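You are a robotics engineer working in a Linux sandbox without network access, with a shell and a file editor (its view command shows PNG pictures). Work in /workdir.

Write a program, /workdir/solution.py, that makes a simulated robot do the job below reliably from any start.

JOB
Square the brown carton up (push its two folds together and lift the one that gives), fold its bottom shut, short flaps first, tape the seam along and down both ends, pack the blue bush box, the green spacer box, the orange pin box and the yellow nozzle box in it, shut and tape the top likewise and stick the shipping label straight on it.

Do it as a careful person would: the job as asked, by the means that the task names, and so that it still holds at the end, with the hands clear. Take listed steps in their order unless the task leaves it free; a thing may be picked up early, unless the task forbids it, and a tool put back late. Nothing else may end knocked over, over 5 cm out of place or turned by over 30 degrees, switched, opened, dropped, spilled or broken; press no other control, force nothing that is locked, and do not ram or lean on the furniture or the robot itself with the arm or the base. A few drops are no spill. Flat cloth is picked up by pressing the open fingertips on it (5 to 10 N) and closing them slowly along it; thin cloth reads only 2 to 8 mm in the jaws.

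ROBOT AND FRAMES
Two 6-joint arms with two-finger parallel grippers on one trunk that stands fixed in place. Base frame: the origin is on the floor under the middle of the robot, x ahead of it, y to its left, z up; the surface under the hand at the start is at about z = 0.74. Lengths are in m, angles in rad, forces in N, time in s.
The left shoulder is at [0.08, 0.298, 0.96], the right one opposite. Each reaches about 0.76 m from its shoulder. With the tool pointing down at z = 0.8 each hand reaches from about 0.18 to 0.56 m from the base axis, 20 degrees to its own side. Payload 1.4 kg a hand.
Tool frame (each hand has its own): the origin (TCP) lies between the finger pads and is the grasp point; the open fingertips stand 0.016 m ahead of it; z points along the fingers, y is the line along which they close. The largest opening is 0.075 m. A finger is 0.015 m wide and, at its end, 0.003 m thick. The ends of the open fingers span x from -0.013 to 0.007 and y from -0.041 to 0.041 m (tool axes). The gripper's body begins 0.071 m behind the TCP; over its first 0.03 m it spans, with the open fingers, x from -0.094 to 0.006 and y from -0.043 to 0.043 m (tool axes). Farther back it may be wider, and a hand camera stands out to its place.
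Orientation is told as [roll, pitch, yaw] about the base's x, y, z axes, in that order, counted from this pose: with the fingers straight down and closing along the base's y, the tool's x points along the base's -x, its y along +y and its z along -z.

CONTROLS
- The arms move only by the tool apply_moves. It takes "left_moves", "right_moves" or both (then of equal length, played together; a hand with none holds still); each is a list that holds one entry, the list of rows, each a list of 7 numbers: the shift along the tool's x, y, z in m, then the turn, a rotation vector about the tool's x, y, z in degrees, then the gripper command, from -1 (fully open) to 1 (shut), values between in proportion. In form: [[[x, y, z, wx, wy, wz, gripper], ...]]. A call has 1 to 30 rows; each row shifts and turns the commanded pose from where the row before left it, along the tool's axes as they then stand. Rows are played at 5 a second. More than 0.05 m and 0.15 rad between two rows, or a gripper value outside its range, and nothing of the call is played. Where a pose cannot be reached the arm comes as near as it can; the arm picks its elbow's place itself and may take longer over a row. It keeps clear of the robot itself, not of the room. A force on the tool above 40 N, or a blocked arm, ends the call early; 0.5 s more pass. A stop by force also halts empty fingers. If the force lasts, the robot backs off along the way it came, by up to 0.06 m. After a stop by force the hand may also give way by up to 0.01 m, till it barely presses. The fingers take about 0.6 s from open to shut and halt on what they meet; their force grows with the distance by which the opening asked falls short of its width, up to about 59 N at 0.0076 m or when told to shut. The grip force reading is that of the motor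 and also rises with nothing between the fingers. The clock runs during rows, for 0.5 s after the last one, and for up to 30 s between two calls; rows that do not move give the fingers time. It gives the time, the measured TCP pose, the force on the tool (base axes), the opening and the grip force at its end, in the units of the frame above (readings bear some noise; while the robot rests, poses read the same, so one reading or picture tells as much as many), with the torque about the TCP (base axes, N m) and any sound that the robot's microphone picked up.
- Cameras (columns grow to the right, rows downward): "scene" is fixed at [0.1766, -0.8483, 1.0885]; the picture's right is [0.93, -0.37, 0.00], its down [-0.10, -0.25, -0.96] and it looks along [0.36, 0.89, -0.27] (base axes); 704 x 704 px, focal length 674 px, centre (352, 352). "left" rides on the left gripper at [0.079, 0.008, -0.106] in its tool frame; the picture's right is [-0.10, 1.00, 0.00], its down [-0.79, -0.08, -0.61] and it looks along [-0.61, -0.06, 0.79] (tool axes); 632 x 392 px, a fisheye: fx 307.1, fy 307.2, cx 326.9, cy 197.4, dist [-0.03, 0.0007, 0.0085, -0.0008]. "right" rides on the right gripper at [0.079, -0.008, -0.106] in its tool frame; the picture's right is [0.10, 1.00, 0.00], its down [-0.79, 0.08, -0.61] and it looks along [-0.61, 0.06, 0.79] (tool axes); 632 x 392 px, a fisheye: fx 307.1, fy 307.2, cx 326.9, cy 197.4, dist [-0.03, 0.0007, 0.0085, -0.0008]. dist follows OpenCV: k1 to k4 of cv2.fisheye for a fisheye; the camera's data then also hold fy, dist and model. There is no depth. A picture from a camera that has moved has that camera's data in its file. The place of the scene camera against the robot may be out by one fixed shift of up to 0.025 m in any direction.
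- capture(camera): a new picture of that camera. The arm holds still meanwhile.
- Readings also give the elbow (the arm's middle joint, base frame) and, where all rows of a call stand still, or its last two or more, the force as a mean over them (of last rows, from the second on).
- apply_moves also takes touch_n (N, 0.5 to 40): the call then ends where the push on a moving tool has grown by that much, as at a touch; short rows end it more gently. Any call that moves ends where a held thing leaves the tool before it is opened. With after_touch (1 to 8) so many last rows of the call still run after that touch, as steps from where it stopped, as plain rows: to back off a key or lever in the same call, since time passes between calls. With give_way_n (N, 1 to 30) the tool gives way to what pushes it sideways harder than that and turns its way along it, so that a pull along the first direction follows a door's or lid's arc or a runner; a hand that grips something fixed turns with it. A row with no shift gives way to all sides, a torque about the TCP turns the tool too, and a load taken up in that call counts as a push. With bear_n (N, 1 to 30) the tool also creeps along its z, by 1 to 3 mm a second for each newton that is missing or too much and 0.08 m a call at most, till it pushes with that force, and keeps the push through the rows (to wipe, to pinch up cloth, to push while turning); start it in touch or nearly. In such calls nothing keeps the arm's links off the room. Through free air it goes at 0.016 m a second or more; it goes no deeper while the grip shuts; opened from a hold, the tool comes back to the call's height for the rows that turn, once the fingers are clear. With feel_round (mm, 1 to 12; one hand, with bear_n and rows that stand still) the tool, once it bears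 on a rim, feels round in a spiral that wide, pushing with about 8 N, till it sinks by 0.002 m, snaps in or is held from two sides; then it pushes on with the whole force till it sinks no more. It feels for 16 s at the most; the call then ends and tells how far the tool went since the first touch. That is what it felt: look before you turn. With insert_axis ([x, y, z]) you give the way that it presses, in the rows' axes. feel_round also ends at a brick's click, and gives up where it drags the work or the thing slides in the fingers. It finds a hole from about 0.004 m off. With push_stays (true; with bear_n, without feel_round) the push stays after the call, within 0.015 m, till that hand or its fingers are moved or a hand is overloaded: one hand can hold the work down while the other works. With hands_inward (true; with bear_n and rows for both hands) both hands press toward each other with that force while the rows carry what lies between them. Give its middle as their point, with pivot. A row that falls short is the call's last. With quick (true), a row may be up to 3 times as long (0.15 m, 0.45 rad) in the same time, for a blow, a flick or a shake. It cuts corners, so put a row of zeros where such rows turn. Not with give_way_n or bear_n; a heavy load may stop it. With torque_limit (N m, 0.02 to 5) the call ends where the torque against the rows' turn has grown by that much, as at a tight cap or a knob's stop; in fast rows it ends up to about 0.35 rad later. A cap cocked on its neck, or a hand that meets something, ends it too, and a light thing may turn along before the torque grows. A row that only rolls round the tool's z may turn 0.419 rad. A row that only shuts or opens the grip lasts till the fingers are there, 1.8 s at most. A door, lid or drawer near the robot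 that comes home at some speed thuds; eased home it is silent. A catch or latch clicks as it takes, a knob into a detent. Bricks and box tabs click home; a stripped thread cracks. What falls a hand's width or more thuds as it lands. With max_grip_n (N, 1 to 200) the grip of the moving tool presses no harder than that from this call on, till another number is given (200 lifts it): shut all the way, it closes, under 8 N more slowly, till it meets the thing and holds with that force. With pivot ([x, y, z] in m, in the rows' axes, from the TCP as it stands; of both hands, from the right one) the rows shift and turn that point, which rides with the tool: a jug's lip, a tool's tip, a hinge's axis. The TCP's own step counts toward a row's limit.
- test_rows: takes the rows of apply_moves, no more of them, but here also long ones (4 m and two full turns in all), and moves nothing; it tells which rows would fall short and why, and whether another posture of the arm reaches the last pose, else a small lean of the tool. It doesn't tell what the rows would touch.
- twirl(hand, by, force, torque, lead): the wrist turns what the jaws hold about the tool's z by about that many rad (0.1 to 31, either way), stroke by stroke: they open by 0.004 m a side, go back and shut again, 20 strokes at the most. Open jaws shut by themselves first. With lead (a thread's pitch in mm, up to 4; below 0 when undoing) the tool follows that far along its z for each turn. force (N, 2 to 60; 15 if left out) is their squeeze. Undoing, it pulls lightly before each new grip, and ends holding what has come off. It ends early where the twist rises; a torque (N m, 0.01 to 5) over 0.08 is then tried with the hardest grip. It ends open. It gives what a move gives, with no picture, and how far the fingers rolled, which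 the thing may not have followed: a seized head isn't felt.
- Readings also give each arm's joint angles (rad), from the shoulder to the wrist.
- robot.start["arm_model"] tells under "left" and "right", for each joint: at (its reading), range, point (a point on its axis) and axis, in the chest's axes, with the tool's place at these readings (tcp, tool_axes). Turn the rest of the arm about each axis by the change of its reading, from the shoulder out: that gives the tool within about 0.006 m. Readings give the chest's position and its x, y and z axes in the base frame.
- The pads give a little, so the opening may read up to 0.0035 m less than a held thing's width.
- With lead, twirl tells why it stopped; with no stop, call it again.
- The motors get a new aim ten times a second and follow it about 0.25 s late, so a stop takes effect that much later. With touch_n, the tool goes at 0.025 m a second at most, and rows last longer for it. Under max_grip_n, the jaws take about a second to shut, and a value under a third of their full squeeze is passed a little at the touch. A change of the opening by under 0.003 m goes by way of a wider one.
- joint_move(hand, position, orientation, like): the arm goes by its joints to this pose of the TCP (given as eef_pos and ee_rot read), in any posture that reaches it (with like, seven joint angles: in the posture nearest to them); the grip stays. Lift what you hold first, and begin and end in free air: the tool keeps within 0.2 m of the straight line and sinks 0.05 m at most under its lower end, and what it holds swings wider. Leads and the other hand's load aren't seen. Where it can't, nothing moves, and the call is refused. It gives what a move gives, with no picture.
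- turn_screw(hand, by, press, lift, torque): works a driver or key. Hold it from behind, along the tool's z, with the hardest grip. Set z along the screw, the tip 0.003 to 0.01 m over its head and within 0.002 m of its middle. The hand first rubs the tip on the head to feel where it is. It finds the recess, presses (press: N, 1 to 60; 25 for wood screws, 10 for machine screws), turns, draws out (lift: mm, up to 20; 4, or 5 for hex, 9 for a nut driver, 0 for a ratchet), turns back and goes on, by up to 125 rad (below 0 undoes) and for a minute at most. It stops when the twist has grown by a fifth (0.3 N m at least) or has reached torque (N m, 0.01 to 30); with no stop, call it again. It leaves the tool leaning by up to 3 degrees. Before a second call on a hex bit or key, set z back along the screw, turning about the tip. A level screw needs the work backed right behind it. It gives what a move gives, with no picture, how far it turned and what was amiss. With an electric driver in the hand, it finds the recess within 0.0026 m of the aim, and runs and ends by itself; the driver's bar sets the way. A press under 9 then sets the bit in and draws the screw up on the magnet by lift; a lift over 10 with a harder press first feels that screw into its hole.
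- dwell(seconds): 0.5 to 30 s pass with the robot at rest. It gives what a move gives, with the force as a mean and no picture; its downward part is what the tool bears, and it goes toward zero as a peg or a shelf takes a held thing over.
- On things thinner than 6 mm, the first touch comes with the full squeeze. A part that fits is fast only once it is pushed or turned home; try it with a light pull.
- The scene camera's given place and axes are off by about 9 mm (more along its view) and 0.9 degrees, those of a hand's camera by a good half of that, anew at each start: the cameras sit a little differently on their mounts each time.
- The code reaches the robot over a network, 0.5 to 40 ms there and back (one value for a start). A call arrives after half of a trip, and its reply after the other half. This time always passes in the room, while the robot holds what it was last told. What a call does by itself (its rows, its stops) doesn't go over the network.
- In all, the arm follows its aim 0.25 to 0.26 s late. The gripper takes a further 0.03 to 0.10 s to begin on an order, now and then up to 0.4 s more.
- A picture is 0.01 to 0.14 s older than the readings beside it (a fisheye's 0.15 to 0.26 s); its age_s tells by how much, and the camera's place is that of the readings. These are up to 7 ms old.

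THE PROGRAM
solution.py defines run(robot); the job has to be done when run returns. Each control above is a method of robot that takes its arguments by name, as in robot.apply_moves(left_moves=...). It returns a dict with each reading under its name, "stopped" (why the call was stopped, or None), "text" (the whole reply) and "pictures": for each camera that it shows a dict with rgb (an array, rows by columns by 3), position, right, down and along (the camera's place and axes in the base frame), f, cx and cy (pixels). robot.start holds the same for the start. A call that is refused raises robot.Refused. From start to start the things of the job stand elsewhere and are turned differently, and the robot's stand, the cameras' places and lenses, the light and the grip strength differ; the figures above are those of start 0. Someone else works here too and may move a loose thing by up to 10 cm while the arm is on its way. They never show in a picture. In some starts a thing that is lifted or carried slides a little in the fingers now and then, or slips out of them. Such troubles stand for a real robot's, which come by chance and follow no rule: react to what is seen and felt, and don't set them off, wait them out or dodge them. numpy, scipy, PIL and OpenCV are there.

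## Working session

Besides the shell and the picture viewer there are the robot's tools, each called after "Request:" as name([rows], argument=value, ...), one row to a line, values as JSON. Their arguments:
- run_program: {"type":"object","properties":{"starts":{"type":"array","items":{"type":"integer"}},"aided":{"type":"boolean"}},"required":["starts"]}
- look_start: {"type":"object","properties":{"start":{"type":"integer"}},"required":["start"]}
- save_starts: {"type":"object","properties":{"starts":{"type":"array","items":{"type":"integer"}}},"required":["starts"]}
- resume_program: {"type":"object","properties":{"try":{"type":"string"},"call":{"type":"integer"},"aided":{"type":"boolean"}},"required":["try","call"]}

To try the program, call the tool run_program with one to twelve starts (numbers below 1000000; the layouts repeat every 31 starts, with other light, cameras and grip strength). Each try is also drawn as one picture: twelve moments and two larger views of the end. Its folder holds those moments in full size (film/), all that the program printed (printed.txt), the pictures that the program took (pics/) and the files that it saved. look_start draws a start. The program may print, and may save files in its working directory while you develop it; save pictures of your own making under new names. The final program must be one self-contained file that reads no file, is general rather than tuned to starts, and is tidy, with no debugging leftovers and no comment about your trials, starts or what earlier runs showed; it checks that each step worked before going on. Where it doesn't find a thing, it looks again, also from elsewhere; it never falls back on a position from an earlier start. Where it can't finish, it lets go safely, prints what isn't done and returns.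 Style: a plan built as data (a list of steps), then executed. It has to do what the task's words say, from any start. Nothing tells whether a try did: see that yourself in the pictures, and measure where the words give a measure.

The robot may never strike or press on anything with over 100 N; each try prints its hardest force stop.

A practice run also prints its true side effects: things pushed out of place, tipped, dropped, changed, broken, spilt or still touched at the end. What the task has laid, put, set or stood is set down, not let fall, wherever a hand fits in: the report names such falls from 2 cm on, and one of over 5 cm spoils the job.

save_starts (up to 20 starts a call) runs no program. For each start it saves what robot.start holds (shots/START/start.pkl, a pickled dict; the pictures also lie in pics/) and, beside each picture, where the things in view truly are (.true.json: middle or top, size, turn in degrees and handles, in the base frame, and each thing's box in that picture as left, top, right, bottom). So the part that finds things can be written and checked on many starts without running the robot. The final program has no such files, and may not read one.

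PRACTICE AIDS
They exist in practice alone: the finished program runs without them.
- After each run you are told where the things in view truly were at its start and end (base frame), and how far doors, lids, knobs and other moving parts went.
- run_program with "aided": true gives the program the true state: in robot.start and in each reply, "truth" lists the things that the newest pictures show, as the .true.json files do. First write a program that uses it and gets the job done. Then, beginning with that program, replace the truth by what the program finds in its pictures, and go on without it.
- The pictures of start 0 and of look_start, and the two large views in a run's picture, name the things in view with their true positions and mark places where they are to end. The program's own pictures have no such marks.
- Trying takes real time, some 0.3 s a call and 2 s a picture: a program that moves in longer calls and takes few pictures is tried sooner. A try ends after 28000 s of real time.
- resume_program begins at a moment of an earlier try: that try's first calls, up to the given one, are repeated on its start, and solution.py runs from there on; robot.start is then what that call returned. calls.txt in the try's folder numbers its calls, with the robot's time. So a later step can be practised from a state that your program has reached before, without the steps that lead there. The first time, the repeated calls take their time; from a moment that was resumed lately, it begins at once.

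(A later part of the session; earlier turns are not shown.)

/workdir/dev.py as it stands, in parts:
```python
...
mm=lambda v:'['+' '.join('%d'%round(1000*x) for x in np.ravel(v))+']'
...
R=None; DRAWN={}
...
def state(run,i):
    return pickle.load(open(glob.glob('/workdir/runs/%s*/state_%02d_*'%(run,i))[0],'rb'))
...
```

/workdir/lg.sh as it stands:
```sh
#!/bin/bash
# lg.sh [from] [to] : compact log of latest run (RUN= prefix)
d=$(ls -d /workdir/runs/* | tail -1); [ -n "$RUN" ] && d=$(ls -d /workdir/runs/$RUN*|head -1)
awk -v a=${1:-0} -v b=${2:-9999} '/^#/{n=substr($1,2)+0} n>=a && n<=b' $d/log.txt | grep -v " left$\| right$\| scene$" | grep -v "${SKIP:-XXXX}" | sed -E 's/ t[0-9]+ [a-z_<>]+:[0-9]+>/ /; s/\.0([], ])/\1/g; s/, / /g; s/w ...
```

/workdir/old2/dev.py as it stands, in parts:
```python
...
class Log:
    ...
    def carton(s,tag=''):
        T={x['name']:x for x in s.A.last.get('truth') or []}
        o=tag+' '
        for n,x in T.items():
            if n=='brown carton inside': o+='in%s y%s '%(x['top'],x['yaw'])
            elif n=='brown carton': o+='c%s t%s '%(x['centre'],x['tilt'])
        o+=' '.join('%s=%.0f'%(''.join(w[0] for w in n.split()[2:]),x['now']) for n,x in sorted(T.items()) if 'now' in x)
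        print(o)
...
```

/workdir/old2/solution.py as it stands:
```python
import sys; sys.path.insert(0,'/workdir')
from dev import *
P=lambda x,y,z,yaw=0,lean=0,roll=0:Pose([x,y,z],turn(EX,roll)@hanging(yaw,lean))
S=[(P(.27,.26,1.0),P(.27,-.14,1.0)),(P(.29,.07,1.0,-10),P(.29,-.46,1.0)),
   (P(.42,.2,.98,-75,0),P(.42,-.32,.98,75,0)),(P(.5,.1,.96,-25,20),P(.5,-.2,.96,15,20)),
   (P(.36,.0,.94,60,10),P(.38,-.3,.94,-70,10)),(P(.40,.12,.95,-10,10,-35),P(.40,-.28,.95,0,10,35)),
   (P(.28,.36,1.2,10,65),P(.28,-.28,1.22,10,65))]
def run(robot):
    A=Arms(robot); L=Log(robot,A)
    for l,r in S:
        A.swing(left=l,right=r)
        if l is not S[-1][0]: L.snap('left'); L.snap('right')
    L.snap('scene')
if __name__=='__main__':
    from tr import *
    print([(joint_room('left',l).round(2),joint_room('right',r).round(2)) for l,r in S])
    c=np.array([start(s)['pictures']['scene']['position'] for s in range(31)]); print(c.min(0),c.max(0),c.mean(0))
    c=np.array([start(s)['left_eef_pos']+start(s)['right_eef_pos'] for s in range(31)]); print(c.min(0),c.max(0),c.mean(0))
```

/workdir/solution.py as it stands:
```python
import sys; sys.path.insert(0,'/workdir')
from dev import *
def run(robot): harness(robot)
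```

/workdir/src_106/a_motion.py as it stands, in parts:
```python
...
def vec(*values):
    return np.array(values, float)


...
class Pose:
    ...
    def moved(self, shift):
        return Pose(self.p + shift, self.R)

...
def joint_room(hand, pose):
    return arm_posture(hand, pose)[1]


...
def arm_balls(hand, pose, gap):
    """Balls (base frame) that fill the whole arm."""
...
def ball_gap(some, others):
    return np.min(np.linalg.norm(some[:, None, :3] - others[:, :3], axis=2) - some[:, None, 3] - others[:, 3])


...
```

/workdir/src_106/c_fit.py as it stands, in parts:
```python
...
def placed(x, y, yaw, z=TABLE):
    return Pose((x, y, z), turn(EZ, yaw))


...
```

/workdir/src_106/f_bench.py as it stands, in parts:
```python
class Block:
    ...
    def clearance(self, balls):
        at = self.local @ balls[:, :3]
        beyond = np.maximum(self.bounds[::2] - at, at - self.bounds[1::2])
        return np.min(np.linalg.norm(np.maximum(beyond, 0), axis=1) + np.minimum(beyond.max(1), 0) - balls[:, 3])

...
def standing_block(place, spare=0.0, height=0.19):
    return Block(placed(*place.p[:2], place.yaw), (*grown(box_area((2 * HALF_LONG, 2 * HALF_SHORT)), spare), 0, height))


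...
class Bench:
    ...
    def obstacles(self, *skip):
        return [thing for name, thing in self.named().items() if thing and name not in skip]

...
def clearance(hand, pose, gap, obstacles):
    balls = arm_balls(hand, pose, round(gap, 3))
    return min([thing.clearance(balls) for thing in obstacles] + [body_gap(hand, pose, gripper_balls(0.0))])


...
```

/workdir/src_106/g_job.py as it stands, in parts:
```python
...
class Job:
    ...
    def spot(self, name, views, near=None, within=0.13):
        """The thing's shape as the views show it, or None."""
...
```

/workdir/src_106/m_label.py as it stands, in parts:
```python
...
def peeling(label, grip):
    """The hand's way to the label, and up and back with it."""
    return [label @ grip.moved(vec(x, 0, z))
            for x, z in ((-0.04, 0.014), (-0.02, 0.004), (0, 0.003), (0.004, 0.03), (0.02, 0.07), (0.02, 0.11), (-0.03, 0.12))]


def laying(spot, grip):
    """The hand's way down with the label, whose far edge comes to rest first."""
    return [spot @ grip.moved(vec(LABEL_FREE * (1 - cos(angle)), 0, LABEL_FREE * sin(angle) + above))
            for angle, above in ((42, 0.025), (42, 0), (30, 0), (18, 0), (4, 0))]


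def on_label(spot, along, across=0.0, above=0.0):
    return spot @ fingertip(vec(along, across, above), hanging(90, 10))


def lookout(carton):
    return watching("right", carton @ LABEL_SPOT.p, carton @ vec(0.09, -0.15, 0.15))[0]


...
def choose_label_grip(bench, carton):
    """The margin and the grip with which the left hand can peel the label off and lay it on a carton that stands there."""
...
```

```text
16#677 17#682 DONE 682 [396 -208 845] [0 -37 5] [76 114 0] y-0.5 t0 [0.844, 0.845] tip [-254 452 165] w74.7

start 185: the program ran to its end; ended at 987 s after 637 calls; force stops 0; side effects: none; picture: runs/106_start185/film.png
truly, at the start (base frame, m): brown carton middle [0.438, -0.189, 0.742], turned -80.0 degrees; blue bush box middle [0.371, 0.037, 0.759], turned -40.0 degrees; brown carton inside top [0.394, -0.197, 0.828], turned -80.0 degrees; green spacer box middle [0.5, 0.005, 0.757], turned 61.0 degrees; orange pin box middle [0.593, -0.016, 0.755], turned 180.0 degrees; yellow nozzle box middle [0.51, 0.101, 0.758], turned -166.0 degrees; shipping label middle [0.714, 0.073, 0.815], turned -69.0 degrees; brown carton left bottom flap middle [0.344, -0.17, 0.749], turned to 0.0 degrees (shut 90.0, open 0.0); brown carton front bottom flap middle [0.346, -0.205, 0.742], turned to 0.0 degrees (shut 90.0, open 0.0); brown carton left wall middle [0.432, -0.154, 0.749], turned to 2.0 degrees (shut 90.0, open 0.0); brown carton back bottom flap middle [0.375, -0.372, 0.752], turned to 0.0 degrees (shut 90.0, open 0.0); brown carton back wall middle [0.468, -0.356, 0.752], turned to 178.0 degrees (shut 90.0, open 0.0); brown carton right bottom flap middle [0.385, -0.406, 0.745], turned to -0.0 degrees (shut 90.0, open 0.0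); brown carton left top flap middle [0.521, -0.139, 0.749], turned to 0.0 degrees (shut 90.0, open 0.0); brown carton front top flap middle [0.531, -0.173, 0.742], turned to 0.0 degrees (shut 90.0, open 0.0); brown carton right wall middle [0.474, -0.391, 0.745], turned to 2.0 degrees (shut 90.0, open 0.0)
truly, at the end (base frame, m): brown carton middle [0.379, -0.209, 0.792], turned 156.0 degrees; brown carton inside top [0.415, -0.13, 0.748], turned 156.0 degrees; shipping label middle [0.396, -0.173, 0.845], turned -115.0 degrees; brown carton front top flap middle [0.397, -0.17, 0.843], turned to 90.2 degrees (shut 90.0, open 0.0); brown carton right top flap middle [0.341, -0.096, 0.833], turned to 98.8 degrees (shut 90.0, open 0.0); brown carton left top flap middle [0.484, -0.162, 0.839], turned to 89.9 degrees (shut 90.0, open 0.0); brown carton back top flap middle [0.429, -0.089, 0.843], turned to 90.1 degrees (shut 90.0, open 0.0); brown carton right wall middle [0.302, -0.079, 0.792], turned to 88.6 degrees (shut 90.0, open 0.0); brown carton front bottom flap middle [0.397, -0.17, 0.742], turned to 90.0 degrees (shut 90.0, open 0.0); brown carton left wall middle [0.524, -0.179, 0.792], turned to 88.6 degrees (shut 90.0, open 0.0); notes bin middle [0.57, 0.265, 0.802], turned -90.0 degrees; brown carton back wall middle [0.447, -0.049, 0.792], turned to 91.4 degrees (shut 90.0, open 0.0); red tape gun middle [0.538, -0.577, 0.769], turned 19.0 degrees
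truly, parts that move: brown carton left bottom flap turns from 90 (shut) to 0 (open) degrees: 0 at the start, 0 to 164.1 on the way, 89.7 at the end; brown carton front bottom flap turns from 90 (shut) to 0 (open) degrees: 0 at the start, -1.9 to 90.3 on the way, 90 at the end; brown carton left wall turns from 90 (shut) to 0 (open) degrees: 2 at the start, 2 to 135 on the way, 88.6 at the end; brown carton back bottom flap turns from 90 (shut) to 0 (open) degrees: 0 at the start, -1 to 90.3 on the way, 90 at the end; brown carton back wall turns from 90 (shut) to 0 (open) degrees: 178 at the start, 45 to 178 on the way, 91.4 at the end; brown carton right bottom flap turns from 90 (shut) to 0 (open) degrees: -0 at the start, -0 to 101.1 on the way, 89.7 at the end; brown carton left top flap turns from 90 (shut) to 0 (open) degrees: 0 at the start, 0 to 100.3 on the way, 89.9 at the end; brown carton front top flap turns from 90 (shut) to 0 (open) degrees: 0 at the start, -0.2 to 90.3 on the way, 90.2 at the end
0#21 1#55 2#84 3#103 4#114 5#210 6#299 7#336 8#347 9#365 10#383 11#402 12#420 13#516 14#593 15#604 16#632 17#637 DONE 637 [396 -173 845] [3 -34 5] [76 114 0] y-0.2 t0 [0.845, 0.845] tip [-314 372 164] w75.0

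start 187: the program ran to its end; ended at 963 s after 618 calls; force stops 0; side effects: none; picture: runs/106_start187/film.png
truly, at the start (base frame, m): brown carton middle [0.4, -0.095, 0.742], turned -90.0 degrees; blue bush box middle [0.31, 0.274, 0.759], turned 6.0 degrees; brown carton inside top [0.355, -0.095, 0.828], turned -90.0 degrees; green spacer box middle [0.295, 0.195, 0.757], turned -87.0 degrees; orange pin box middle [0.35, 0.132, 0.755], turned 84.0 degrees; yellow nozzle box middle [0.468, 0.174, 0.758], turned -122.0 degrees; shipping label middle [0.57, 0.155, 0.815], turned -90.0 degrees; brown carton left bottom flap middle [0.31, -0.06, 0.749], turned to 0.0 degrees (shut 90.0, open 0.0); brown carton front bottom flap middle [0.306, -0.095, 0.742], turned to 0.0 degrees (shut 90.0, open 0.0); brown carton left wall middle [0.4, -0.06, 0.749], turned to 2.0 degrees (shut 90.0, open 0.0); notes bin middle [0.47, 0.365, 0.802], turned -90.0 degrees; brown carton back bottom flap middle [0.306, -0.265, 0.752], turned to 0.0 degrees (shut 90.0, open 0.0); brown carton back wall middle [0.4, -0.265, 0.752], turned to 178.0 degrees (shut 90.0, open 0.0); brown carton left top flap middle [0.49, -0.06, 0.749], turned to 0.0 degrees (shut 90.0, open 0.0); brown carton front top flap middle [0.494, -0.095, 0.742], turned to 0.0 degrees (shut 90.0, open 0.0); brown carton right bottom flap middle [0.31, -0.3, 0.745], turned to -0.0 degrees (shut 90.0, open 0.0)
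truly, at the end (base frame, m): brown carton middle [0.392, -0.19, 0.792], turned 152.0 degrees; shipping label middle [0.42, -0.145, 0.845], turned -120.0 degrees; brown carton front top flap middle [0.412, -0.152, 0.843], turned to 90.2 degrees (shut 90.0, open 0.0); notes bin middle [0.47, 0.365, 0.802], turned -90.0 degrees; brown carton right top flap middle [0.361, -0.075, 0.835], turned to 95.4 degrees (shut 90.0, open 0.0); brown carton left top flap middle [0.5, -0.15, 0.839], turned to 89.9 degrees (shut 90.0, open 0.0); red tape gun middle [0.424, -0.514, 0.769], turned 10.0 degrees; brown carton back top flap middle [0.449, -0.073, 0.843], turned to 90.1 degrees (shut 90.0, open 0.0); brown carton right wall middle [0.323, -0.056, 0.792], turned to 88.6 degrees (shut 90.0, open 0.0); brown carton right bottom flap middle [0.361, -0.075, 0.745], turned to 89.7 degrees (shut 90.0, open 0.0); brown carton left wall middle [0.539, -0.169, 0.792], turned to 88.6 degrees (shut 90.0, open 0.0); brown carton back bottom flap middle [0.449, -0.073, 0.742], turned to 90.0 degrees (shut 90.0, open 0.0); brown carton back wall middle [0.469, -0.035, 0.792], turned to 91.4 degrees (shut 90.0, open 0.0); label feeder middle [0.596, 0.155, 0.777], turned -90.0 degrees
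truly, parts that move: brown carton left bottom flap turns from 90 (shut) to 0 (open) degrees: 0 at the start, 0 to 162.5 on the way, 89.7 at the end; brown carton front bottom flap turns from 90 (shut) to 0 (open) degrees: 0 at the start, -1.8 to 90.3 on the way, 90 at the end; brown carton left wall turns from 90 (shut) to 0 (open) degrees: 2 at the start, 2 to 135 on the way, 88.6 at the end; brown carton back bottom flap turns from 90 (shut) to 0 (open) degrees: 0 at the start, -0.9 to 90.3 on the way, 90 at the end; brown carton back wall turns from 90 (shut) to 0 (open) degrees: 178 at the start, 45 to 178 on the way, 91.4 at the end; brown carton left top flap turns from 90 (shut) to 0 (open) degrees: 0 at the start, -3.6 to 99 on the way, 89.9 at the end; brown carton front top flap turns from 90 (shut) to 0 (open) degrees: 0 at the start, -1.5 to 90.3 on the way, 90.2 at the end; brown carton right bottom flap turns from 90 (shut) to 0 (open) degrees: -0 at the start, -0 to 102.7 on the way, 89.7 at the end
0#21 1#33 2#63 3#83 4#94 5#190 6#278 7#315 8#326 9#344 10#363 11#381 12#399 13#495 14#574 15#585 16#613 17#618 DONE 618 [420 -145 845] [3 -21 5] [76 114 0] y-2.2 t0 [0.845, 0.846] tip [-343 331 162] w74.8

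start 204: the program ran to its end; ended at 1026 s after 659 calls; force stops 0; side effects: none; picture: runs/106_start204/film.png
truly, at the start (base frame, m): blue bush box middle [0.386, -0.048, 0.759], turned 119.0 degrees; brown carton inside top [0.535, -0.179, 0.828], turned -121.0 degrees; green spacer box middle [0.385, 0.119, 0.757], turned 171.0 degrees; orange pin box middle [0.482, 0.009, 0.755], turned -160.0 degrees; yellow nozzle box middle [0.582, 0.023, 0.758], turned 91.0 degrees; shipping label middle [0.682, 0.108, 0.815], turned -94.0 degrees; brown carton back bottom flap middle [0.406, -0.3, 0.752], turned to 0.0 degrees (shut 90.0, open 0.0); brown carton front bottom flap middle [0.493, -0.154, 0.742], turned to 0.0 degrees (shut 90.0, open 0.0); brown carton right bottom flap middle [0.391, -0.332, 0.745], turned to -0.0 degrees (shut 90.0, open 0.0); brown carton left bottom flap middle [0.514, -0.126, 0.749], turned to 0.0 degrees (shut 90.0, open 0.0); brown carton back wall middle [0.486, -0.348, 0.752], turned to 178.0 degrees (shut 90.0, open 0.0); brown carton right wall middle [0.468, -0.378, 0.745], turned to 2.0 degrees (shut 90.0, open 0.0); brown carton left wall middle [0.591, -0.172, 0.749], turned to 2.0 degrees (shut 90.0, open 0.0); notes bin middle [0.57, 0.265, 0.802], turned -90.0 degrees; brown carton back top flap middle [0.567, -0.396, 0.752], turned to 0.0 degrees (shut 90.0, open 0.0); brown carton right top flap middle [0.546, -0.424, 0.745], turned to -0.0 degrees (shut 90.0, open 0.0)
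truly, at the end (base frame, m): brown carton middle [0.388, -0.201, 0.792], turned 154.0 degrees; shipping label middle [0.411, -0.161, 0.845], turned -117.0 degrees; brown carton front top flap middle [0.407, -0.163, 0.843], turned to 90.2 degrees (shut 90.0, open 0.0); brown carton right top flap middle [0.354, -0.087, 0.835], turned to 95.5 degrees (shut 90.0, open 0.0); brown carton left top flap middle [0.495, -0.158, 0.839], turned to 89.9 degrees (shut 90.0, open 0.0); brown carton back top flap middle [0.443, -0.083, 0.843], turned to 90.1 degrees (shut 90.0, open 0.0); brown carton right wall middle [0.315, -0.069, 0.792], turned to 88.9 degrees (shut 90.0, open 0.0); brown carton front bottom flap middle [0.407, -0.163, 0.742], turned to 90.0 degrees (shut 90.0, open 0.0); brown carton left wall middle [0.534, -0.177, 0.792], turned to 88.9 degrees (shut 90.0, open 0.0); notes bin middle [0.57, 0.265, 0.802], turned -90.0 degrees; brown carton back wall middle [0.462, -0.044, 0.792], turned to 91.1 degrees (shut 90.0, open 0.0)
truly, parts that move: brown carton back bottom flap turns from 90 (shut) to 0 (open) degrees: 0 at the start, -3.3 to 90.3 on the way, 90 at the end; brown carton front bottom flap turns from 90 (shut) to 0 (open) degrees: 0 at the start, -2.1 to 90.3 on the way, 90 at the end; brown carton right bottom flap turns from 90 (shut) to 0 (open) degrees: -0 at the start, -0 to 101 on the way, 89.7 at the end; brown carton left bottom flap turns from 90 (shut) to 0 (open) degrees: 0 at the start, 0 to 160.7 on the way, 89.7 at the end; brown carton back wall turns from 90 (shut) to 0 (open) degrees: 178 at the start, 45 to 178 on the way, 91.1 at the end; brown carton right wall turns from 90 (shut) to 0 (open) degrees: 2 at the start, 2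 to 135 on the way, 88.9 at the end; brown carton left wall turns from 90 (shut) to 0 (open) degrees: 2 at the start, 2 to 135 on the way, 88.9 at the end; brown carton back top flap turns from 90 (shut) to 0 (open) degrees: 0 at the start, -1.5 to 90.3 on the way, 90.1 at the end
0#21 1#67 2#96 3#115 4#126 5#232 6#320 7#358 8#369 9#387 10#405 11#424 12#442 13#538 14#615 15#626 16#654 17#659 DONE 659 [411 -161 845] [10 -34 5] [76 114 0] y-0.9 t0 [0.845, 0.845] tip [-328 344 161] w74.9
```

```bash
cd /workdir; RUN=106_start184 W=330 ./lg.sh 660 670; cat src/e_poses.py; ls runs/106_start184/film | tail -5
```

```text
   fit card [408 -166] [-15 -1 90 88 90 89 90 90 90 89] a0.79 n360
   fit white [4 0] [0.461 -0.009 1.722 39.22] a0.66 n48
   fit white [4 2] [0.772 -0.009 2.412 39.714] a0.67 n46
   fit white [10 -2] [0.569 -0.001 14.273 41.918] a0.52 n56
   fit white [6 -14] [0.426 -0.001 -0.663 37.668] a0.66 n42
   fit white [4 -1] [0.836 -0.008 1.918 39.608] a0.67 n47
   fit white [5 -1] [1.133 -0.008 2.499 40.012] a0.66 n48
   fit white [4 0] [0.399 -0.009 1.62 39.19] a0.63 n49
   fit white [4 1] [0.682 -0.009 2.266 39.569] a0.65 n47
   fit white [5 2] [0.964 -0.009 2.803 39.889] a0.64 n50
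   fit white [4 -2] [0.411 -0.009 1.258 39.059] a0.67 n50
   fit white [4 -1] [0.694 -0.009 1.95 39.542] a0.65 n47
   fit white [4 -1] [1.043 -0.008 2.353 39.881] a0.66 n48
#662 :143 |l [342 -182 853] F[2 1 4] w0.2 c[387 -251 792] t90 btf=90 ftf=90 ltf=90 rtf=97 rw=88
#663 :144 |r [439 -218 889] F[-4 -2 -1] c[387 -251 792] t90 btf=90 ftf=90 ltf=90 rtf=97 rw=88
#664 :145 |r [437 -216 860] F[0 0 8] c[387 -251 792] t90 btf=90 ftf=90 ltf=90 rtf=97 rw=88
#665 :145 |r [437 -217 860] F[-1 0 9] c[387 -251 792] t90 btf=90 ftf=90 ltf=90 rtf=97 rw=88
#666 :151 |r [426 -209 860] F[3 2 11] c[387 -251 792] t90 btf=90 ftf=90 ltf=90 rtf=97 rw=88
#667 :152 |l [306 -147 872] F[2 -4 -2] w12.2 c[387 -251 792] t90 btf=90 ftf=90 ltf=90 rtf=97 rw=88left hand out of reach approached as far as the arm can: row 11 (row 11: the arm would meet the other arm; short by 0.039 m and 0 the left forearm leant on something up to 8 N
#668 :78 |l [268 326 1007] F[0 0 0] w74.7 c[387 -251 792] t90 btf=90 ftf=90 ltf=90 rtf=97 rw=88the left forearm leant on something up to 4 N
#669 :80 |l [265 327 1018] F[0 0 -3] w74.7 c[387 -251 792] t90 btf=90 ftf=90 ltf=90 rtf=97 rw=88
#670 :155 |r [414 -212 878] F[1 0 0] w48.5 c[387 -251 792] t90 btf=90 ftf=90 ltf=90 rtf=97 rw=88


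CRADLE_GAP, WIDE_CRADLE = 0.014, 0.026
CLAMP_GAPS = {"left": 0.0, "right": 0.06}
# Slant, pitch and the share of the carton's roll that the hand follows. Under about 50 degrees of slant the
# slippery finger touches in place of its pad.
CLAMP_STYLES = {"left": [(62, pitch, share) for share in (0, 0.25, 0.5, -0.25) for pitch in (30, 45, 60, 15, 75, 0)],
                "right": list(product((62, 70), (70, 80, 60, 90, 50, 100, 40, 30), (1,)))}


def cradle_gap(hand, angle):
    return CRADLE_GAP if angle < 30 else {"left": 0.002, "right": 0.032}[hand]


def cradle(hand, tube, angle=0.0, off=0.0, up=0.0):
    """The slightly open fingers round a fold of the lying carton, whose end walls stand at `angle`.

    With the inner finger resting on the flat carton, the outer one's tip is level with the fold's hinge,
    where a push opens it best. `tube` is the middle of the wall on the table."""
    if hand == "left":
        tilt = np.interp(angle, (0, 4, 22, 45), (18, 26, 40, 32))
        tip = vec(0, LONG / 2 + 0.006 * (angle >= 30), 0.003)
    else:
        tilt, depth = np.interp(angle, (0, 4, 30), (17, 25, 38)), np.interp(angle, (22, 60, 90), (0, 0.004, 0.012))
        slope, beyond = max(angle, 90 - tilt), np.interp(angle, (22, 45), (0, BOARD))
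        fold = vec(0, -LONG / 2, BOARD) + turn(EX, -max(angle, 2)) @ vec(0, -SHORT, -beyond)
        tip = fold + vec(0, depth * cos(slope) / sin(slope), -depth)
    axes = turn(EX, -SIDE[hand] * tilt) @ hanging(0, 3 + 14 * sin(min(angle, 90)) * (hand == "right"))
    return tube @ fingertip(tip + vec(0, SIDE[hand] * off, up), axes, SIDE[hand] * cradle_gap(hand, angle) / 2)


def clamp(hand, middle, half, pitch, slant):
    """The fingertips' edge on a wall `half` beside `middle`, turned by `pitch` about the line between the hands."""
    inward, ahead = -SIDE[hand] * EY, vec(sin(pitch), 0, -cos(pitch))
    axes = tool_axes(sin(slant) * inward + cos(slant) * ahead, np.cross(ahead, inward))
    return middle @ fingertip(-half * inward - 0.007 * axes[:, 0], axes)


def watching(hand, target, place):
    """The pose at `place` from which the hand's camera sees the target clear of the fingers, and how poorly."""
    def rated(lean, tilt):
        pose = Pose(place, turn(EZ, out) @ turn(EY, -tilt) @ hanging(aside, lean))
        x, y, along = pose.inv() @ target - CAMERA
        return pose, abs(0.34 + np.arctan2(x, along)) + 0.5 * np.arctan2(y, along) ** 2 + 0.004 * tilt

    out = bearing(hand, place)
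    aside = np.clip(wrap(np.degrees(np.arctan2(*(target - place)[1::-1])) - out), -88, 88)
    choices = sorted((rated(lean, tilt) for lean in range(-20, 80, 5) for tilt in (0, 15, 30, 45)), key=lambda choice: choice[1])
    return next((choice for choice in choices if joint_room(hand, choice[0]) > 0.12), (choices[0][0], np.inf))


def box_grips(size, ways):
    """For each (lean, roll, skew, shift) and either end: its cost, the pose that takes a box and how it then sits."""
    grips = []
    for (lean, roll, skew, shift), end in product(ways, (0, 180)):
        tip = vec(shift + 0.01 * sin(lean), 0, max(0.013, size[2] - 0.02) + 0.006 * sin(lean) ** 2)
        take = fingertip(tip + 0.01 * abs(sin(roll)) * EZ, turn(EZ, skew) @ turn(EX, roll) @ hanging(0, lean))
        cost = abs(lean - 30) / 20 + (roll / 12) ** 2 + (skew / 15) ** 2 + (shift / 0.015) ** 2
        grips.append((cost, placed(0, 0, end, 0) @ take, fingertip(tip, hanging(0, lean))))
    return sorted(grips, key=lambda grip: grip[0])


PACKING_WAYS = tuple(product((22, 32, 40, 47), (0, -10, 10, -18, 18), (0, -18, 18), (0, 0.012)))
ANY_WAYS = tuple(product((-10, 5, 22, 35, 45, 52, 57), (0, -10, 10, -20, 20), (0, -20, 20), (0, 0.012, -0.014, -0.026)))


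def backed_off(pose, distance):
    """The pose drawn back and up within the plane between the fingers."""
    up = unit(EZ - pose.R[:, 1] * pose.R[2, 1])
    return pose.moved(distance * unit(up - pose.R[:, 2]))
07_790s.png
08_923s.png
09_965s.png
10_988s.png
11_1060s.png
```

View /workdir/runs/106_start184/film.png

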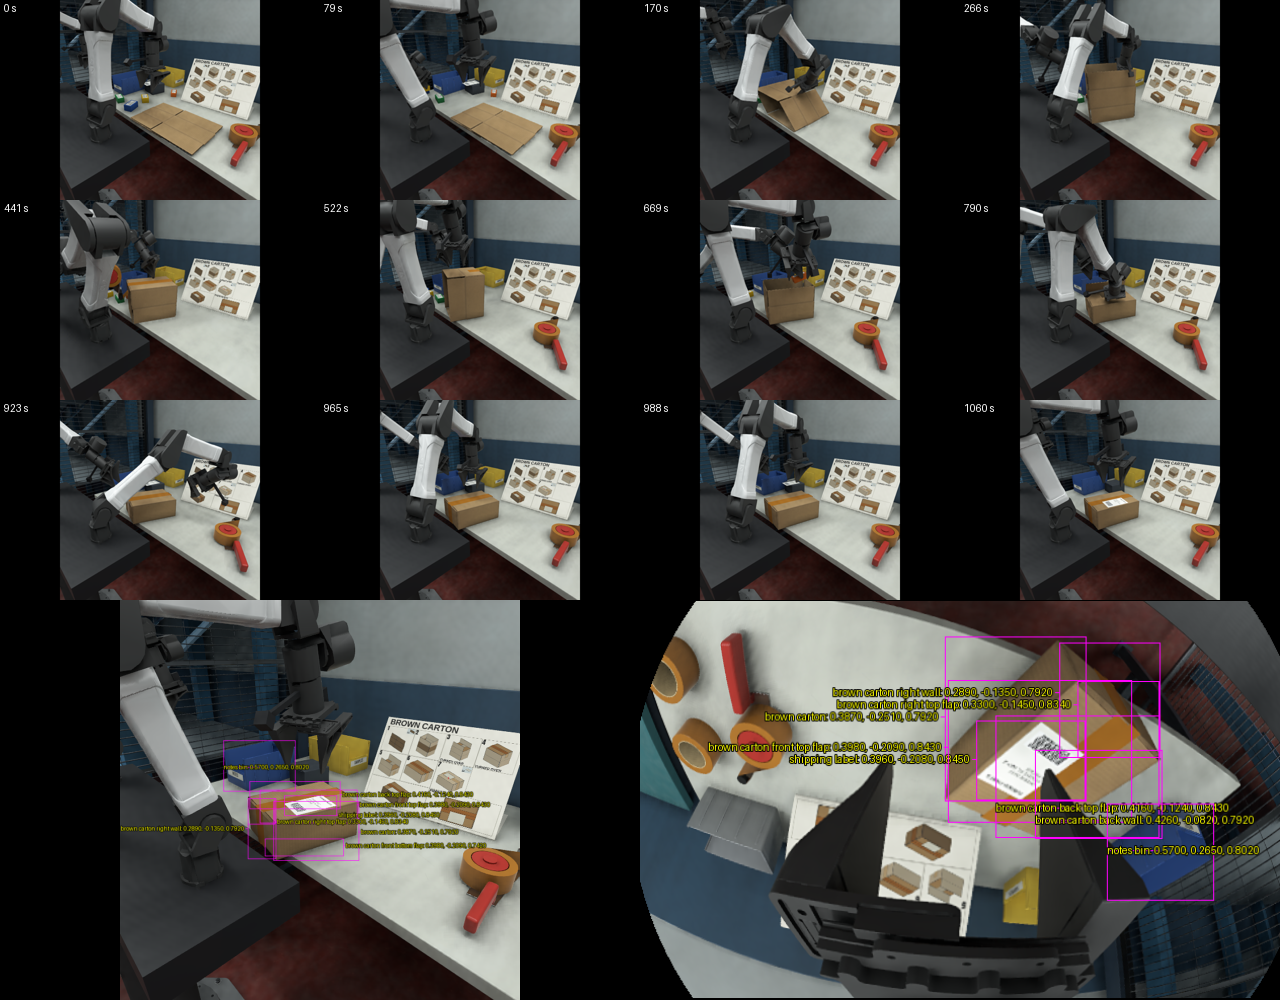

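```bash
cd /workdir && grep -n "def arm_balls" -A22 src/a_motion.py; grep -n "def ball_gap" -A6 src/a_motion.py; grep -n "def gripper_balls" -A14 src/a_motion.py; grep -n "def margin" -B8 -A8 src/*.py | cut -d- -f3-; cat > lg2.py <<'E'
import sys,re; sys.path.insert(0,'/workdir')
from dev import *
for d in sorted(glob.glob('runs/10[236]_*')):
    try: job=state(d[5:],17)[0]
    except Exception: continue
    B=job.bench; m,g=choose_label_grip(B,B.standing); spot=B.standing@LABEL_SPOT; w=laying(spot,g)
    r=arm_balls('right',on_label(spot,.02),0.0); r0=arm_balls('right',lookout(B.standing),0.075)
    G=lambda p,r=r:ball_gap(arm_balls('left',p,0.012),r)
    print(d[5:],mm(B.standing.p[:2]),round(B.standing.yaw),'skew',round(np.degrees(np.arctan2(g.R[1,2],g.R[0,2]))),'cam',round(g.R[1,0]),'m',mm(m),mm([G(w[0],r0),G(w[-1])]+[G(w[-1].moved(spot.R@vec(*v))) for v in ((-.03,0,.003),(-.06,.04,.06),(-.024,0,.003),(-.024,.06,.02))]),'leant' in open(d+'/log.txt').read().split('== 16')[1],'other arm' in open(d+'/log.txt').read().split('== 16')[1])
E
python3 lg2.py
```

```text
223:def arm_balls(hand, pose, gap):
224-    """Balls (base frame) that fill the whole arm."""
225-    root, elbow, end, wrist = arm_posture(hand, pose)[2]
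226-    motor = unit(np.cross(wrist - end, np.cross(EZ, root - shoulder(hand))))
227-    bend = unit(np.cross(end - elbow, np.cross(EZ, root - shoulder(hand))))
228-    links = ((wrist, end, 0.036, 3), (wrist + 0.04 * motor, wrist + 0.07 * motor, 0.034, 2),
229-             (end, elbow + 0.06 * bend, 0.036, 8), (elbow, root, 0.042, 7))
230-    return np.vstack([carried(pose, gripper_balls(gap))] + [chain((*a, r), (*b, r), n) for a, b, r, n in links])
231-
232-
233-def ball_gap(some, others):
234-    return np.min(np.linalg.norm(some[:, None, :3] - others[:, :3], axis=2) - some[:, None, 3] - others[:, 3])
235-
236-
237-def body_gap(hand, pose, balls):
238-    """How far balls that ride with the tool keep from the shoulders and their own upper arm."""
239-    root, elbow, *_ = arm_posture(hand, pose)[2]
240-    body = [chain((*root, 0.06), (*elbow, 0.05), 6), chain((0.05, -0.3, 0.94, 0.08), (0.05, 0.3, 0.94, 0.08), 2)]
241-    return ball_gap(carried(pose, balls), np.vstack(body))
242-
243-
244-class Arms:
245-    """Turns true tool poses into the rows that the robot plays, allowing for the joints' offsets."""
233:def ball_gap(some, others):
234-    return np.min(np.linalg.norm(some[:, None, :3] - others[:, :3], axis=2) - some[:, None, 3] - others[:, 3])
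235-
236-
237-def body_gap(hand, pose, balls):
238-    """How far balls that ride with the tool keep from the shoulders and their own upper arm."""
239-    root, elbow, *_ = arm_posture(hand, pose)[2]
206:def gripper_balls(gap):
207-    """Balls (x, y, z, radius in tool axes) that fill the gripper and its camera."""
208-    balls = [chain((-0.044, 0, -0.10, 0.031), (-0.044, 0, -0.166, 0.033), 4),
209-             chain((-0.01, 0, -0.135, 0.008), (0.07, 0, -0.128, 0.008), 6), [(0.09, 0, -0.118, 0.017)]]
210-    balls += [chain((-0.08, y, -0.071, 0.015), (-0.008, y, -0.071, 0.015), 4) for y in (-0.03, 0, 0.03)]
211-    for side in (-1, 1):
212-        for x, z, r in ((-0.002, 0.013, 0.003), (-0.007, 0.004, 0.004), (0.001, 0.004, 0.004), (-0.012, -0.008, 0.005),
213-                        (0, -0.008, 0.006), (-0.025, -0.023, 0.007), (-0.003, -0.024, 0.009), (-0.005, -0.043, 0.012),
214-                        (-0.04, -0.04, 0.01), (-0.065, -0.05, 0.008), (-0.086, -0.055, 0.008)):
215-            balls.append([(x, side * (gap / 2 + r), z, r)])
216-    return np.vstack(balls)
217-
218-
219-def carried(pose, balls):
220-    return np.c_[pose @ balls[:, :3], balls[:, 3]]
        return None


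def clearance(hand, pose, gap, obstacles):
    balls = arm_balls(hand, pose, round(gap, 3))
    return min([thing.clearance(balls) for thing in obstacles] + [body_gap(hand, pose, gripper_balls(0.0))])


src/f_bench.py:188:def margin(hand, pose, gap, obstacles):
    """The lesser of the clearance and the room in the joints, a radian counting as 0.1 m."""
    return min(0.1 * joint_room(hand, pose), clearance(hand, pose, gap, obstacles))Traceback (most recent call last):
  File "/workdir/lg2.py", line 9, in <module>
    print(d[5:],mm(B.standing.p[:2]),round(B.standing.yaw),'skew',round(np.degrees(np.arctan2(g.R[1,2],g.R[0,2]))),'cam',round(g.R[1,0]),'m',mm(m),mm([G(w[0],r0),G(w[-1])]+[G(w[-1].moved(spot.R@vec(*v))) for v in ((-.03,0,.003),(-.06,.04,.06),(-.024,0,.003),(-.024,.06,.02))]),'leant' in open(d+'/log.txt').read().split('== 16')[1],'other arm' in open(d+'/log.txt').read().split('== 16')[1])
                                                                                                                                                                                                                                                                                                ~~~~~~~~~~~~~~~~~~~~~~~~~~~~~~~~~~~~~~~~^^^
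IndexError: list index out of range
```

```bash
cd /workdir && sed -i "s/split('== 16')\[1\]/split('take_label')[-1]/g; s/try: job=state(d\[5:\],17)\[0\]/try: job=pickle.load(open(glob.glob(d+'\/state_17_*')[0],'rb'))[0]/" lg2.py && python3 lg2.py; grep -h "leant" runs/10[236]_*/log.txt | cut -c1-60,150-420 | head -20
```

```text
102_start126 [411 -120] -25 skew 0 cam 1 m [19] [106 48 75 78 70 67] False False
102_start127 [419 -123] -29 skew 0 cam 1 m [22] [108 48 75 78 70 67] False False
102_start129 [419 -134] -27 skew 0 cam 1 m [22] [106 48 75 78 70 67] False False
102_start138 [409 -125] -26 skew -16 cam 1 m [22] [124 49 76 78 70 68] False False
102_start139 [413 -127] -30 skew 32 cam 1 m [8] [60 45 29 33 31 60] False False
102_start148 [463 -98] -25 skew 32 cam 1 m [7] [63 51 51 27 52 60] False False
103_start128 [418 -124] -28 skew 32 cam 1 m [12] [64 47 32 31 35 60] False False
103_start137 [418 -129] -27 skew -32 cam -1 m [12] [132 47 74 76 69 67] False False
103_start145 [421 -122] -28 skew 0 cam 1 m [17] [108 48 75 78 70 67] False False
103_start155 [414 -119] -25 skew 0 cam 1 m [20] [106 48 75 78 70 67] False False
103_start162 [427 -135] -25 skew 16 cam 1 m [21] [67 47 32 42 35 65] False False
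103_start164 [411 -137] -28 skew 0 cam 1 m [20] [106 48 75 78 70 67] False False
103_start165 [416 -142] -25 skew 0 cam 1 m [11] [108 50 77 79 71 68] False False
103_start166 [417 -144] -26 skew 16 cam 1 m [17] [60 40 23 39 26 65] False False
103_start167 [413 -138] -26 skew 0 cam 1 m [20] [106 48 75 78 70 67] False False
103_start171 [416 -135] -26 skew 0 cam 1 m [21] [106 48 75 78 70 67] False False
103_start172 [407 -136] -26 skew -32 cam -1 m [15] [131 47 74 76 69 67] False False
106_start174 [396 -139] -28 skew -16 cam -1 m [16] [137 49 76 78 70 68] False False
106_start175 [425 -132] -25 skew 0 cam 1 m [22] [106 48 75 78 70 67] False False
106_start177 [457 -94] -28 skew 16 cam 1 m [19] [87 47 75 78 69 65] False False
106_start178 [422 -137] -25 skew 0 cam 1 m [22] [106 48 75 78 70 67] False False
106_start180 [416 -139] -28 skew 0 cam 1 m [21] [106 48 75 78 70 67] False False
106_start181 [460 -89] -27 skew 0 cam -1 m [18] [135 48 76 78 70 68] False False
106_start182 [414 -128] -28 skew -16 cam -1 m [15] [138 49 76 78 70 68] False False
106_start183 [410 -142] -27 skew 0 cam 1 m [19] [106 48 75 78 70 67] False False
106_start184 [405 -173] -15 skew 0 cam 1 m [-14] [44 27 4 15 8 55] True True
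106_start185 [407 -141] -25 skew -16 cam 1 m [22] [122 49 76 78 70 68] False False
106_start187 [427 -125] -28 skew 0 cam 1 m [22] [107 48 75 78 70 67] False False
106_start204 [417 -127] -26 skew 16 cam 1 m [15] [59 38 23 43 26 64] False False
#390 t665 set_box:80>travel:78 |l [300 337 831] F[1 -2 -1] w N stopped in row 12 (left hand): the arm was blocked; the commanded pose is now the measured one
#391 t666 set_box:80>travel:80 |l [290 335 837] F[0 -2 -2] w N stopped in row 3 (left hand): the arm was blocked (forearm on something outside); the commanded pose is now the measured one
#392 t667 set_box:80>travel:78 |l [295 335 836] F[1 -5 1] w3N stopped in row 2 (left hand): the arm was blocked (forearm on something outside); the commanded pose is now the measured one
#393 t668 set_box:80>travel:80 |l [285 333 843] F[3 0 -2] w3N stopped in row 3 (left hand): the arm was blocked (forearm on something outside); the commanded pose is now the measured one
#394 t669 set_box:80>travel:78 |l [288 333 842] F[1 -4 -2] w N stopped in row 2 (left hand): the arm was blocked (forearm on something outside); the commanded pose is now the measured one
#395 t670 set_box:80>travel:80 |l [272 332 854] F[1 0 -3] w3N stopped in row 3 (left hand): the arm was blocked; the commanded pose is now the measured one
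#40 t89 set_box:80>travel:78 |l [244 353 971] F[-1 -2 0] w40 row 30 (left hand): the arm was blocked; the commanded pose is now the measured one
#41 t90 set_box:80>travel:80 |l [231 346 980] F[0 -1 0] w40.row 3 (left hand): the arm was blocked; the commanded pose is now the measured one
#42 t91 set_box:80>travel:78 |l [230 346 974] F[-1 -4 -1] w4n row 2 (left hand): the arm was blocked; the commanded pose is now the measured one
#43 t92 set_box:80>travel:80 |l [211 337 990] F[3 -1 -1] w40 row 3 (left hand): the arm was blocked (forearm on something outside); the commanded pose is now the measured one
#44 t93 set_box:80>travel:78 |l [210 338 987] F[0 -1 -1] w40 row 2 (left hand): the arm was blocked (forearm on something outside); the commanded pose is now the measured one
#85 t169 tip_over:303>roll:269 |l [384 -93 841] F[0 6 -1] w0omething, up to 6 N
#86 t176 tip_over:303>roll:272 |l [450 -56 876] F[4 10 5] w0the right forearm leant on something, up to 5 N
#667 t1024 run:3>stick_label:152 |l [306 -147 872] F[2 -4 -2oached as far as the arm can: row 11 (row 11: the arm would meet the other arm; short by 0.039 m and 0 the left forearm leant on something, up to 8 N
#668 t1028 stick_label:154>travel:78 |l [268 326 1007] F[0 0something, up to 4 N
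```

```bash
cd /workdir && RUN=106_start184 W=125 ./lg.sh 615 660 | grep -v "fit white \[-\?[0-9]\{1,2\} "
```

```text
#615 t940 :3 c[394 -211 792] t90 btf=90 ftf=90 ltf=90 rtf=97 rw=88
== 16 stick the label on
#616 :78 |l [472 169 911] F[-2 1 0] w74.3 c[394 -211 792] t90 btf=90 ftf=90 ltf=90 rtf=97 rw=88
   fit dark [668 116] [-9] a0.68 n106
   fit dark [667 117] [-9] a0.69 n100
#618 :78 |r [424 -129 928] F[4 2 1] w74.5 c[394 -211 792] t90 btf=90 ftf=90 ltf=90 rtf=97 rw=88
   fit card [426 -130] [-24 -1 90 90 90 87 90 90 90 89] a0.88 n466
#622 :81 |r [421 -129 882] F[0 0 2] w74.5 c[394 -211 792] t90 btf=90 ftf=90 ltf=90 rtf=97 rw=88
#623 :82 |r [421 -129 861] F[-2 -1 5] w74.5 c[394 -211 792] t90 btf=90 ftf=90 ltf=90 rtf=97 rw=88
#624 :82 |r [421 -129 860] F[2 1 13] w74.5 c[394 -211 792] t90 btf=90 ftf=90 ltf=90 rtf=97 rw=88
#625 :84 |r [408 -176 970] F[-1 0 -1] w74.5 c[387 -251 792] t90 btf=90 ftf=90 ltf=90 rtf=97 rw=88
   fit card [406 -167] [-15 -0 90 87 82 86 90 89 90 89] a0.91 n401
#629 :78 |r [403 -165 931] F[-2 -1 0] w74.5 c[387 -251 792] t90 in[409 -167 748] y165 btf=90 ftf=90 ltf=90 rtf=97 rw=88
   fit card [407 -165] [-15 -1 90 90 90 86 90 88 90 89] a0.89 n445
#633 :81 |r [403 -163 882] F[0 0 2] w74.5 c[387 -251 792] t90 in[409 -167 748] y165 btf=90 ftf=90 ltf=90 rtf=97 rw=88
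#634 :82 |r [402 -163 860] F[3 0 9] w74.3 c[387 -251 792] t90 in[409 -167 748] y165 btf=90 ftf=90 ltf=90 rtf=97 rw=88
#635 :82 |r [402 -163 860] F[2 -1 14] w74.3 c[387 -251 792] t90 in[409 -167 748] y165 btf=90 ftf=90 ltf=90 rtf=97 rw=88
#636 :84 |r [409 -177 968] F[-1 -1 -1] w74.5 c[387 -251 792] t90 in[409 -167 748] y165 btf=90 ftf=90 ltf=90 rtf=97 rw=88
   fit card [406 -167] [-15 -0 90 88 82 85 90 89 90 89] a0.91 n413
#640 :78 |r [402 -166 931] F[-4 -2 -2] w74.5 c[387 -251 792] t90 in[409 -167 748] y165 btf=90 ftf=90 ltf=90 rtf=97 rw=88
   fit card [407 -165] [-15 -1 90 90 90 86 90 89 90 89] a0.88 n453
#644 :81 |r [404 -164 881] F[2 0 1] w74.5 c[387 -251 792] t90 in[409 -167 748] y165 btf=90 ftf=90 ltf=90 rtf=97 rw=88
#645 :82 |r [401 -164 860] F[3 0 8] w74.3 c[387 -251 792] t90 in[409 -167 748] y165 btf=90 ftf=90 ltf=90 rtf=97 rw=88
#646 :82 |r [401 -164 860] F[0 -2 11] w74.3 c[387 -251 792] t90 in[409 -167 748] y165 btf=90 ftf=90 ltf=90 rtf=97 rw=88
#647 :84 |r [409 -176 968] F[0 0 -1] w74.5 c[387 -251 792] t90 in[409 -167 748] y165 btf=90 ftf=90 ltf=90 rtf=97 rw=88
   fit card [406 -167] [-15 -0 90 88 82 85 90 89 90 89] a0.89 n416
#651 :78 |r [457 -411 988] F[-2 2 -2] w74.5 c[387 -251 792] t90 in[409 -167 748] y165 btf=90 ftf=90 ltf=90 rtf=97 rw=88
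#652 :78 |l [577 138 924] F[-2 1 1] w30.1 c[387 -251 792] t90 in[409 -167 748] y165 btf=90 ftf=90 ltf=90 rtf=97 rw=88
   fit dark [657 120] [-13] a0.33 n126
   fit white [652 107] [-13 1] a0.70 n52
#654 :123 |l [553 137 825] F[1 -2 -1] w30.1 c[387 -251 792] t90 btf=90 ftf=90 ltf=90 rtf=97 rw=88
#655 :124 |l [595 128 818] F[-3 -1 3] w0.2 c[387 -251 792] t90 btf=90 ftf=90 ltf=90 rtf=97 rw=88
#656 :126 |l [565 134 927] F[3 0 -2] w0.2 c[387 -251 792] t90 btf=90 ftf=90 ltf=90 rtf=97 rw=88
#658 :78 |l [369 -192 946] F[0 -6 -2] w0.2 c[387 -251 792] t90 btf=90 ftf=90 ltf=90 rtf=97 rw=88
#659 :138 |l [368 -191 929] F[-1 4 0] w0.2 |r [456 -330 989] F[2 -2 1] w74.5 c[387 -251 792] t90 btf=90 ftf=90 ltf=90 rtf=97 
```

```bash
cd /workdir && cat > lg3.py <<'E'
import sys,re; sys.path.insert(0,'/workdir')
from dev import *
job=state('106_start184',17)[0]; B=job.bench
others=B.obstacles('label','carton')
def det(carton,g):
    P=peeling(B.feeder.moved(FEEDER[5]*EZ),g); W=laying(carton@LABEL_SPOT,g); C=[standing_block(carton,0,2*HALF_SHUT)]
    return mm([min(.1*joint_room('left',p) for p in P),min(clearance('left',p,LABEL_GAP,others) for p in P),min(clearance('left',p,LABEL_GAP,C) for p in P),min(.1*joint_room('left',p) for p in W),min(clearance('left',p,0,others) for p in W)])
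print(mm(B.work.p),B.work.yaw)
for c in [B.standing]+[placed(B.work.p[0],B.work.p[1]-s,B.work.yaw-a,B.standing.p[2]) for a in (-16,0,16,32) for s in (0,.035,.075,.105)]:
    m,g=choose_label_grip(B,c); print(mm(c.p[:2]),round(c.yaw),mm(m),'skew',round(np.degrees(np.arctan2(g.R[1,2],g.R[0,2]))),'cam',round(g.R[1,0]),det(c,g))
E
python3 lg3.py
```

```text
[414 -120 740] -28.0
[405 -173] -15 [-14] skew 0 cam 1 [60 -14 146 57 18]
[414 -120] -12 [-1] skew 16 cam 1 [68 -1 51 3 21]
[414 -155] -12 [-14] skew 0 cam 1 [60 -14 126 56 21]
[414 -195] -12 [-14] skew 0 cam 1 [60 -14 165 30 21]
[414 -225] -12 [-14] skew 0 cam 1 [59 -14 206 2 23]
[414 -120] -28 [11] skew 32 cam 1 [61 18 28 38 11]
[414 -155] -28 [-1] skew 16 cam 1 [68 -1 68 54 15]
[414 -195] -28 [-1] skew 16 cam 1 [68 -1 100 22 15]
[414 -225] -28 [-3] skew 16 cam 1 [66 -3 147 7 17]
[414 -120] -44 [12] skew 32 cam -1 [23 19 19 16 12]
[414 -155] -44 [12] skew 32 cam -1 [23 19 43 13 12]
[414 -195] -44 [10] skew 32 cam -1 [23 19 71 10 12]
[414 -225] -44 [8] skew 32 cam -1 [23 19 93 8 12]
[414 -120] -60 [7] skew 32 cam -1 [25 7 20 47 10]
[414 -155] -60 [9] skew 32 cam 1 [61 18 14 61 9]
[414 -195] -60 [9] skew 32 cam 1 [61 18 41 62 9]
[414 -225] -60 [9] skew 32 cam 1 [61 18 67 63 9]
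```

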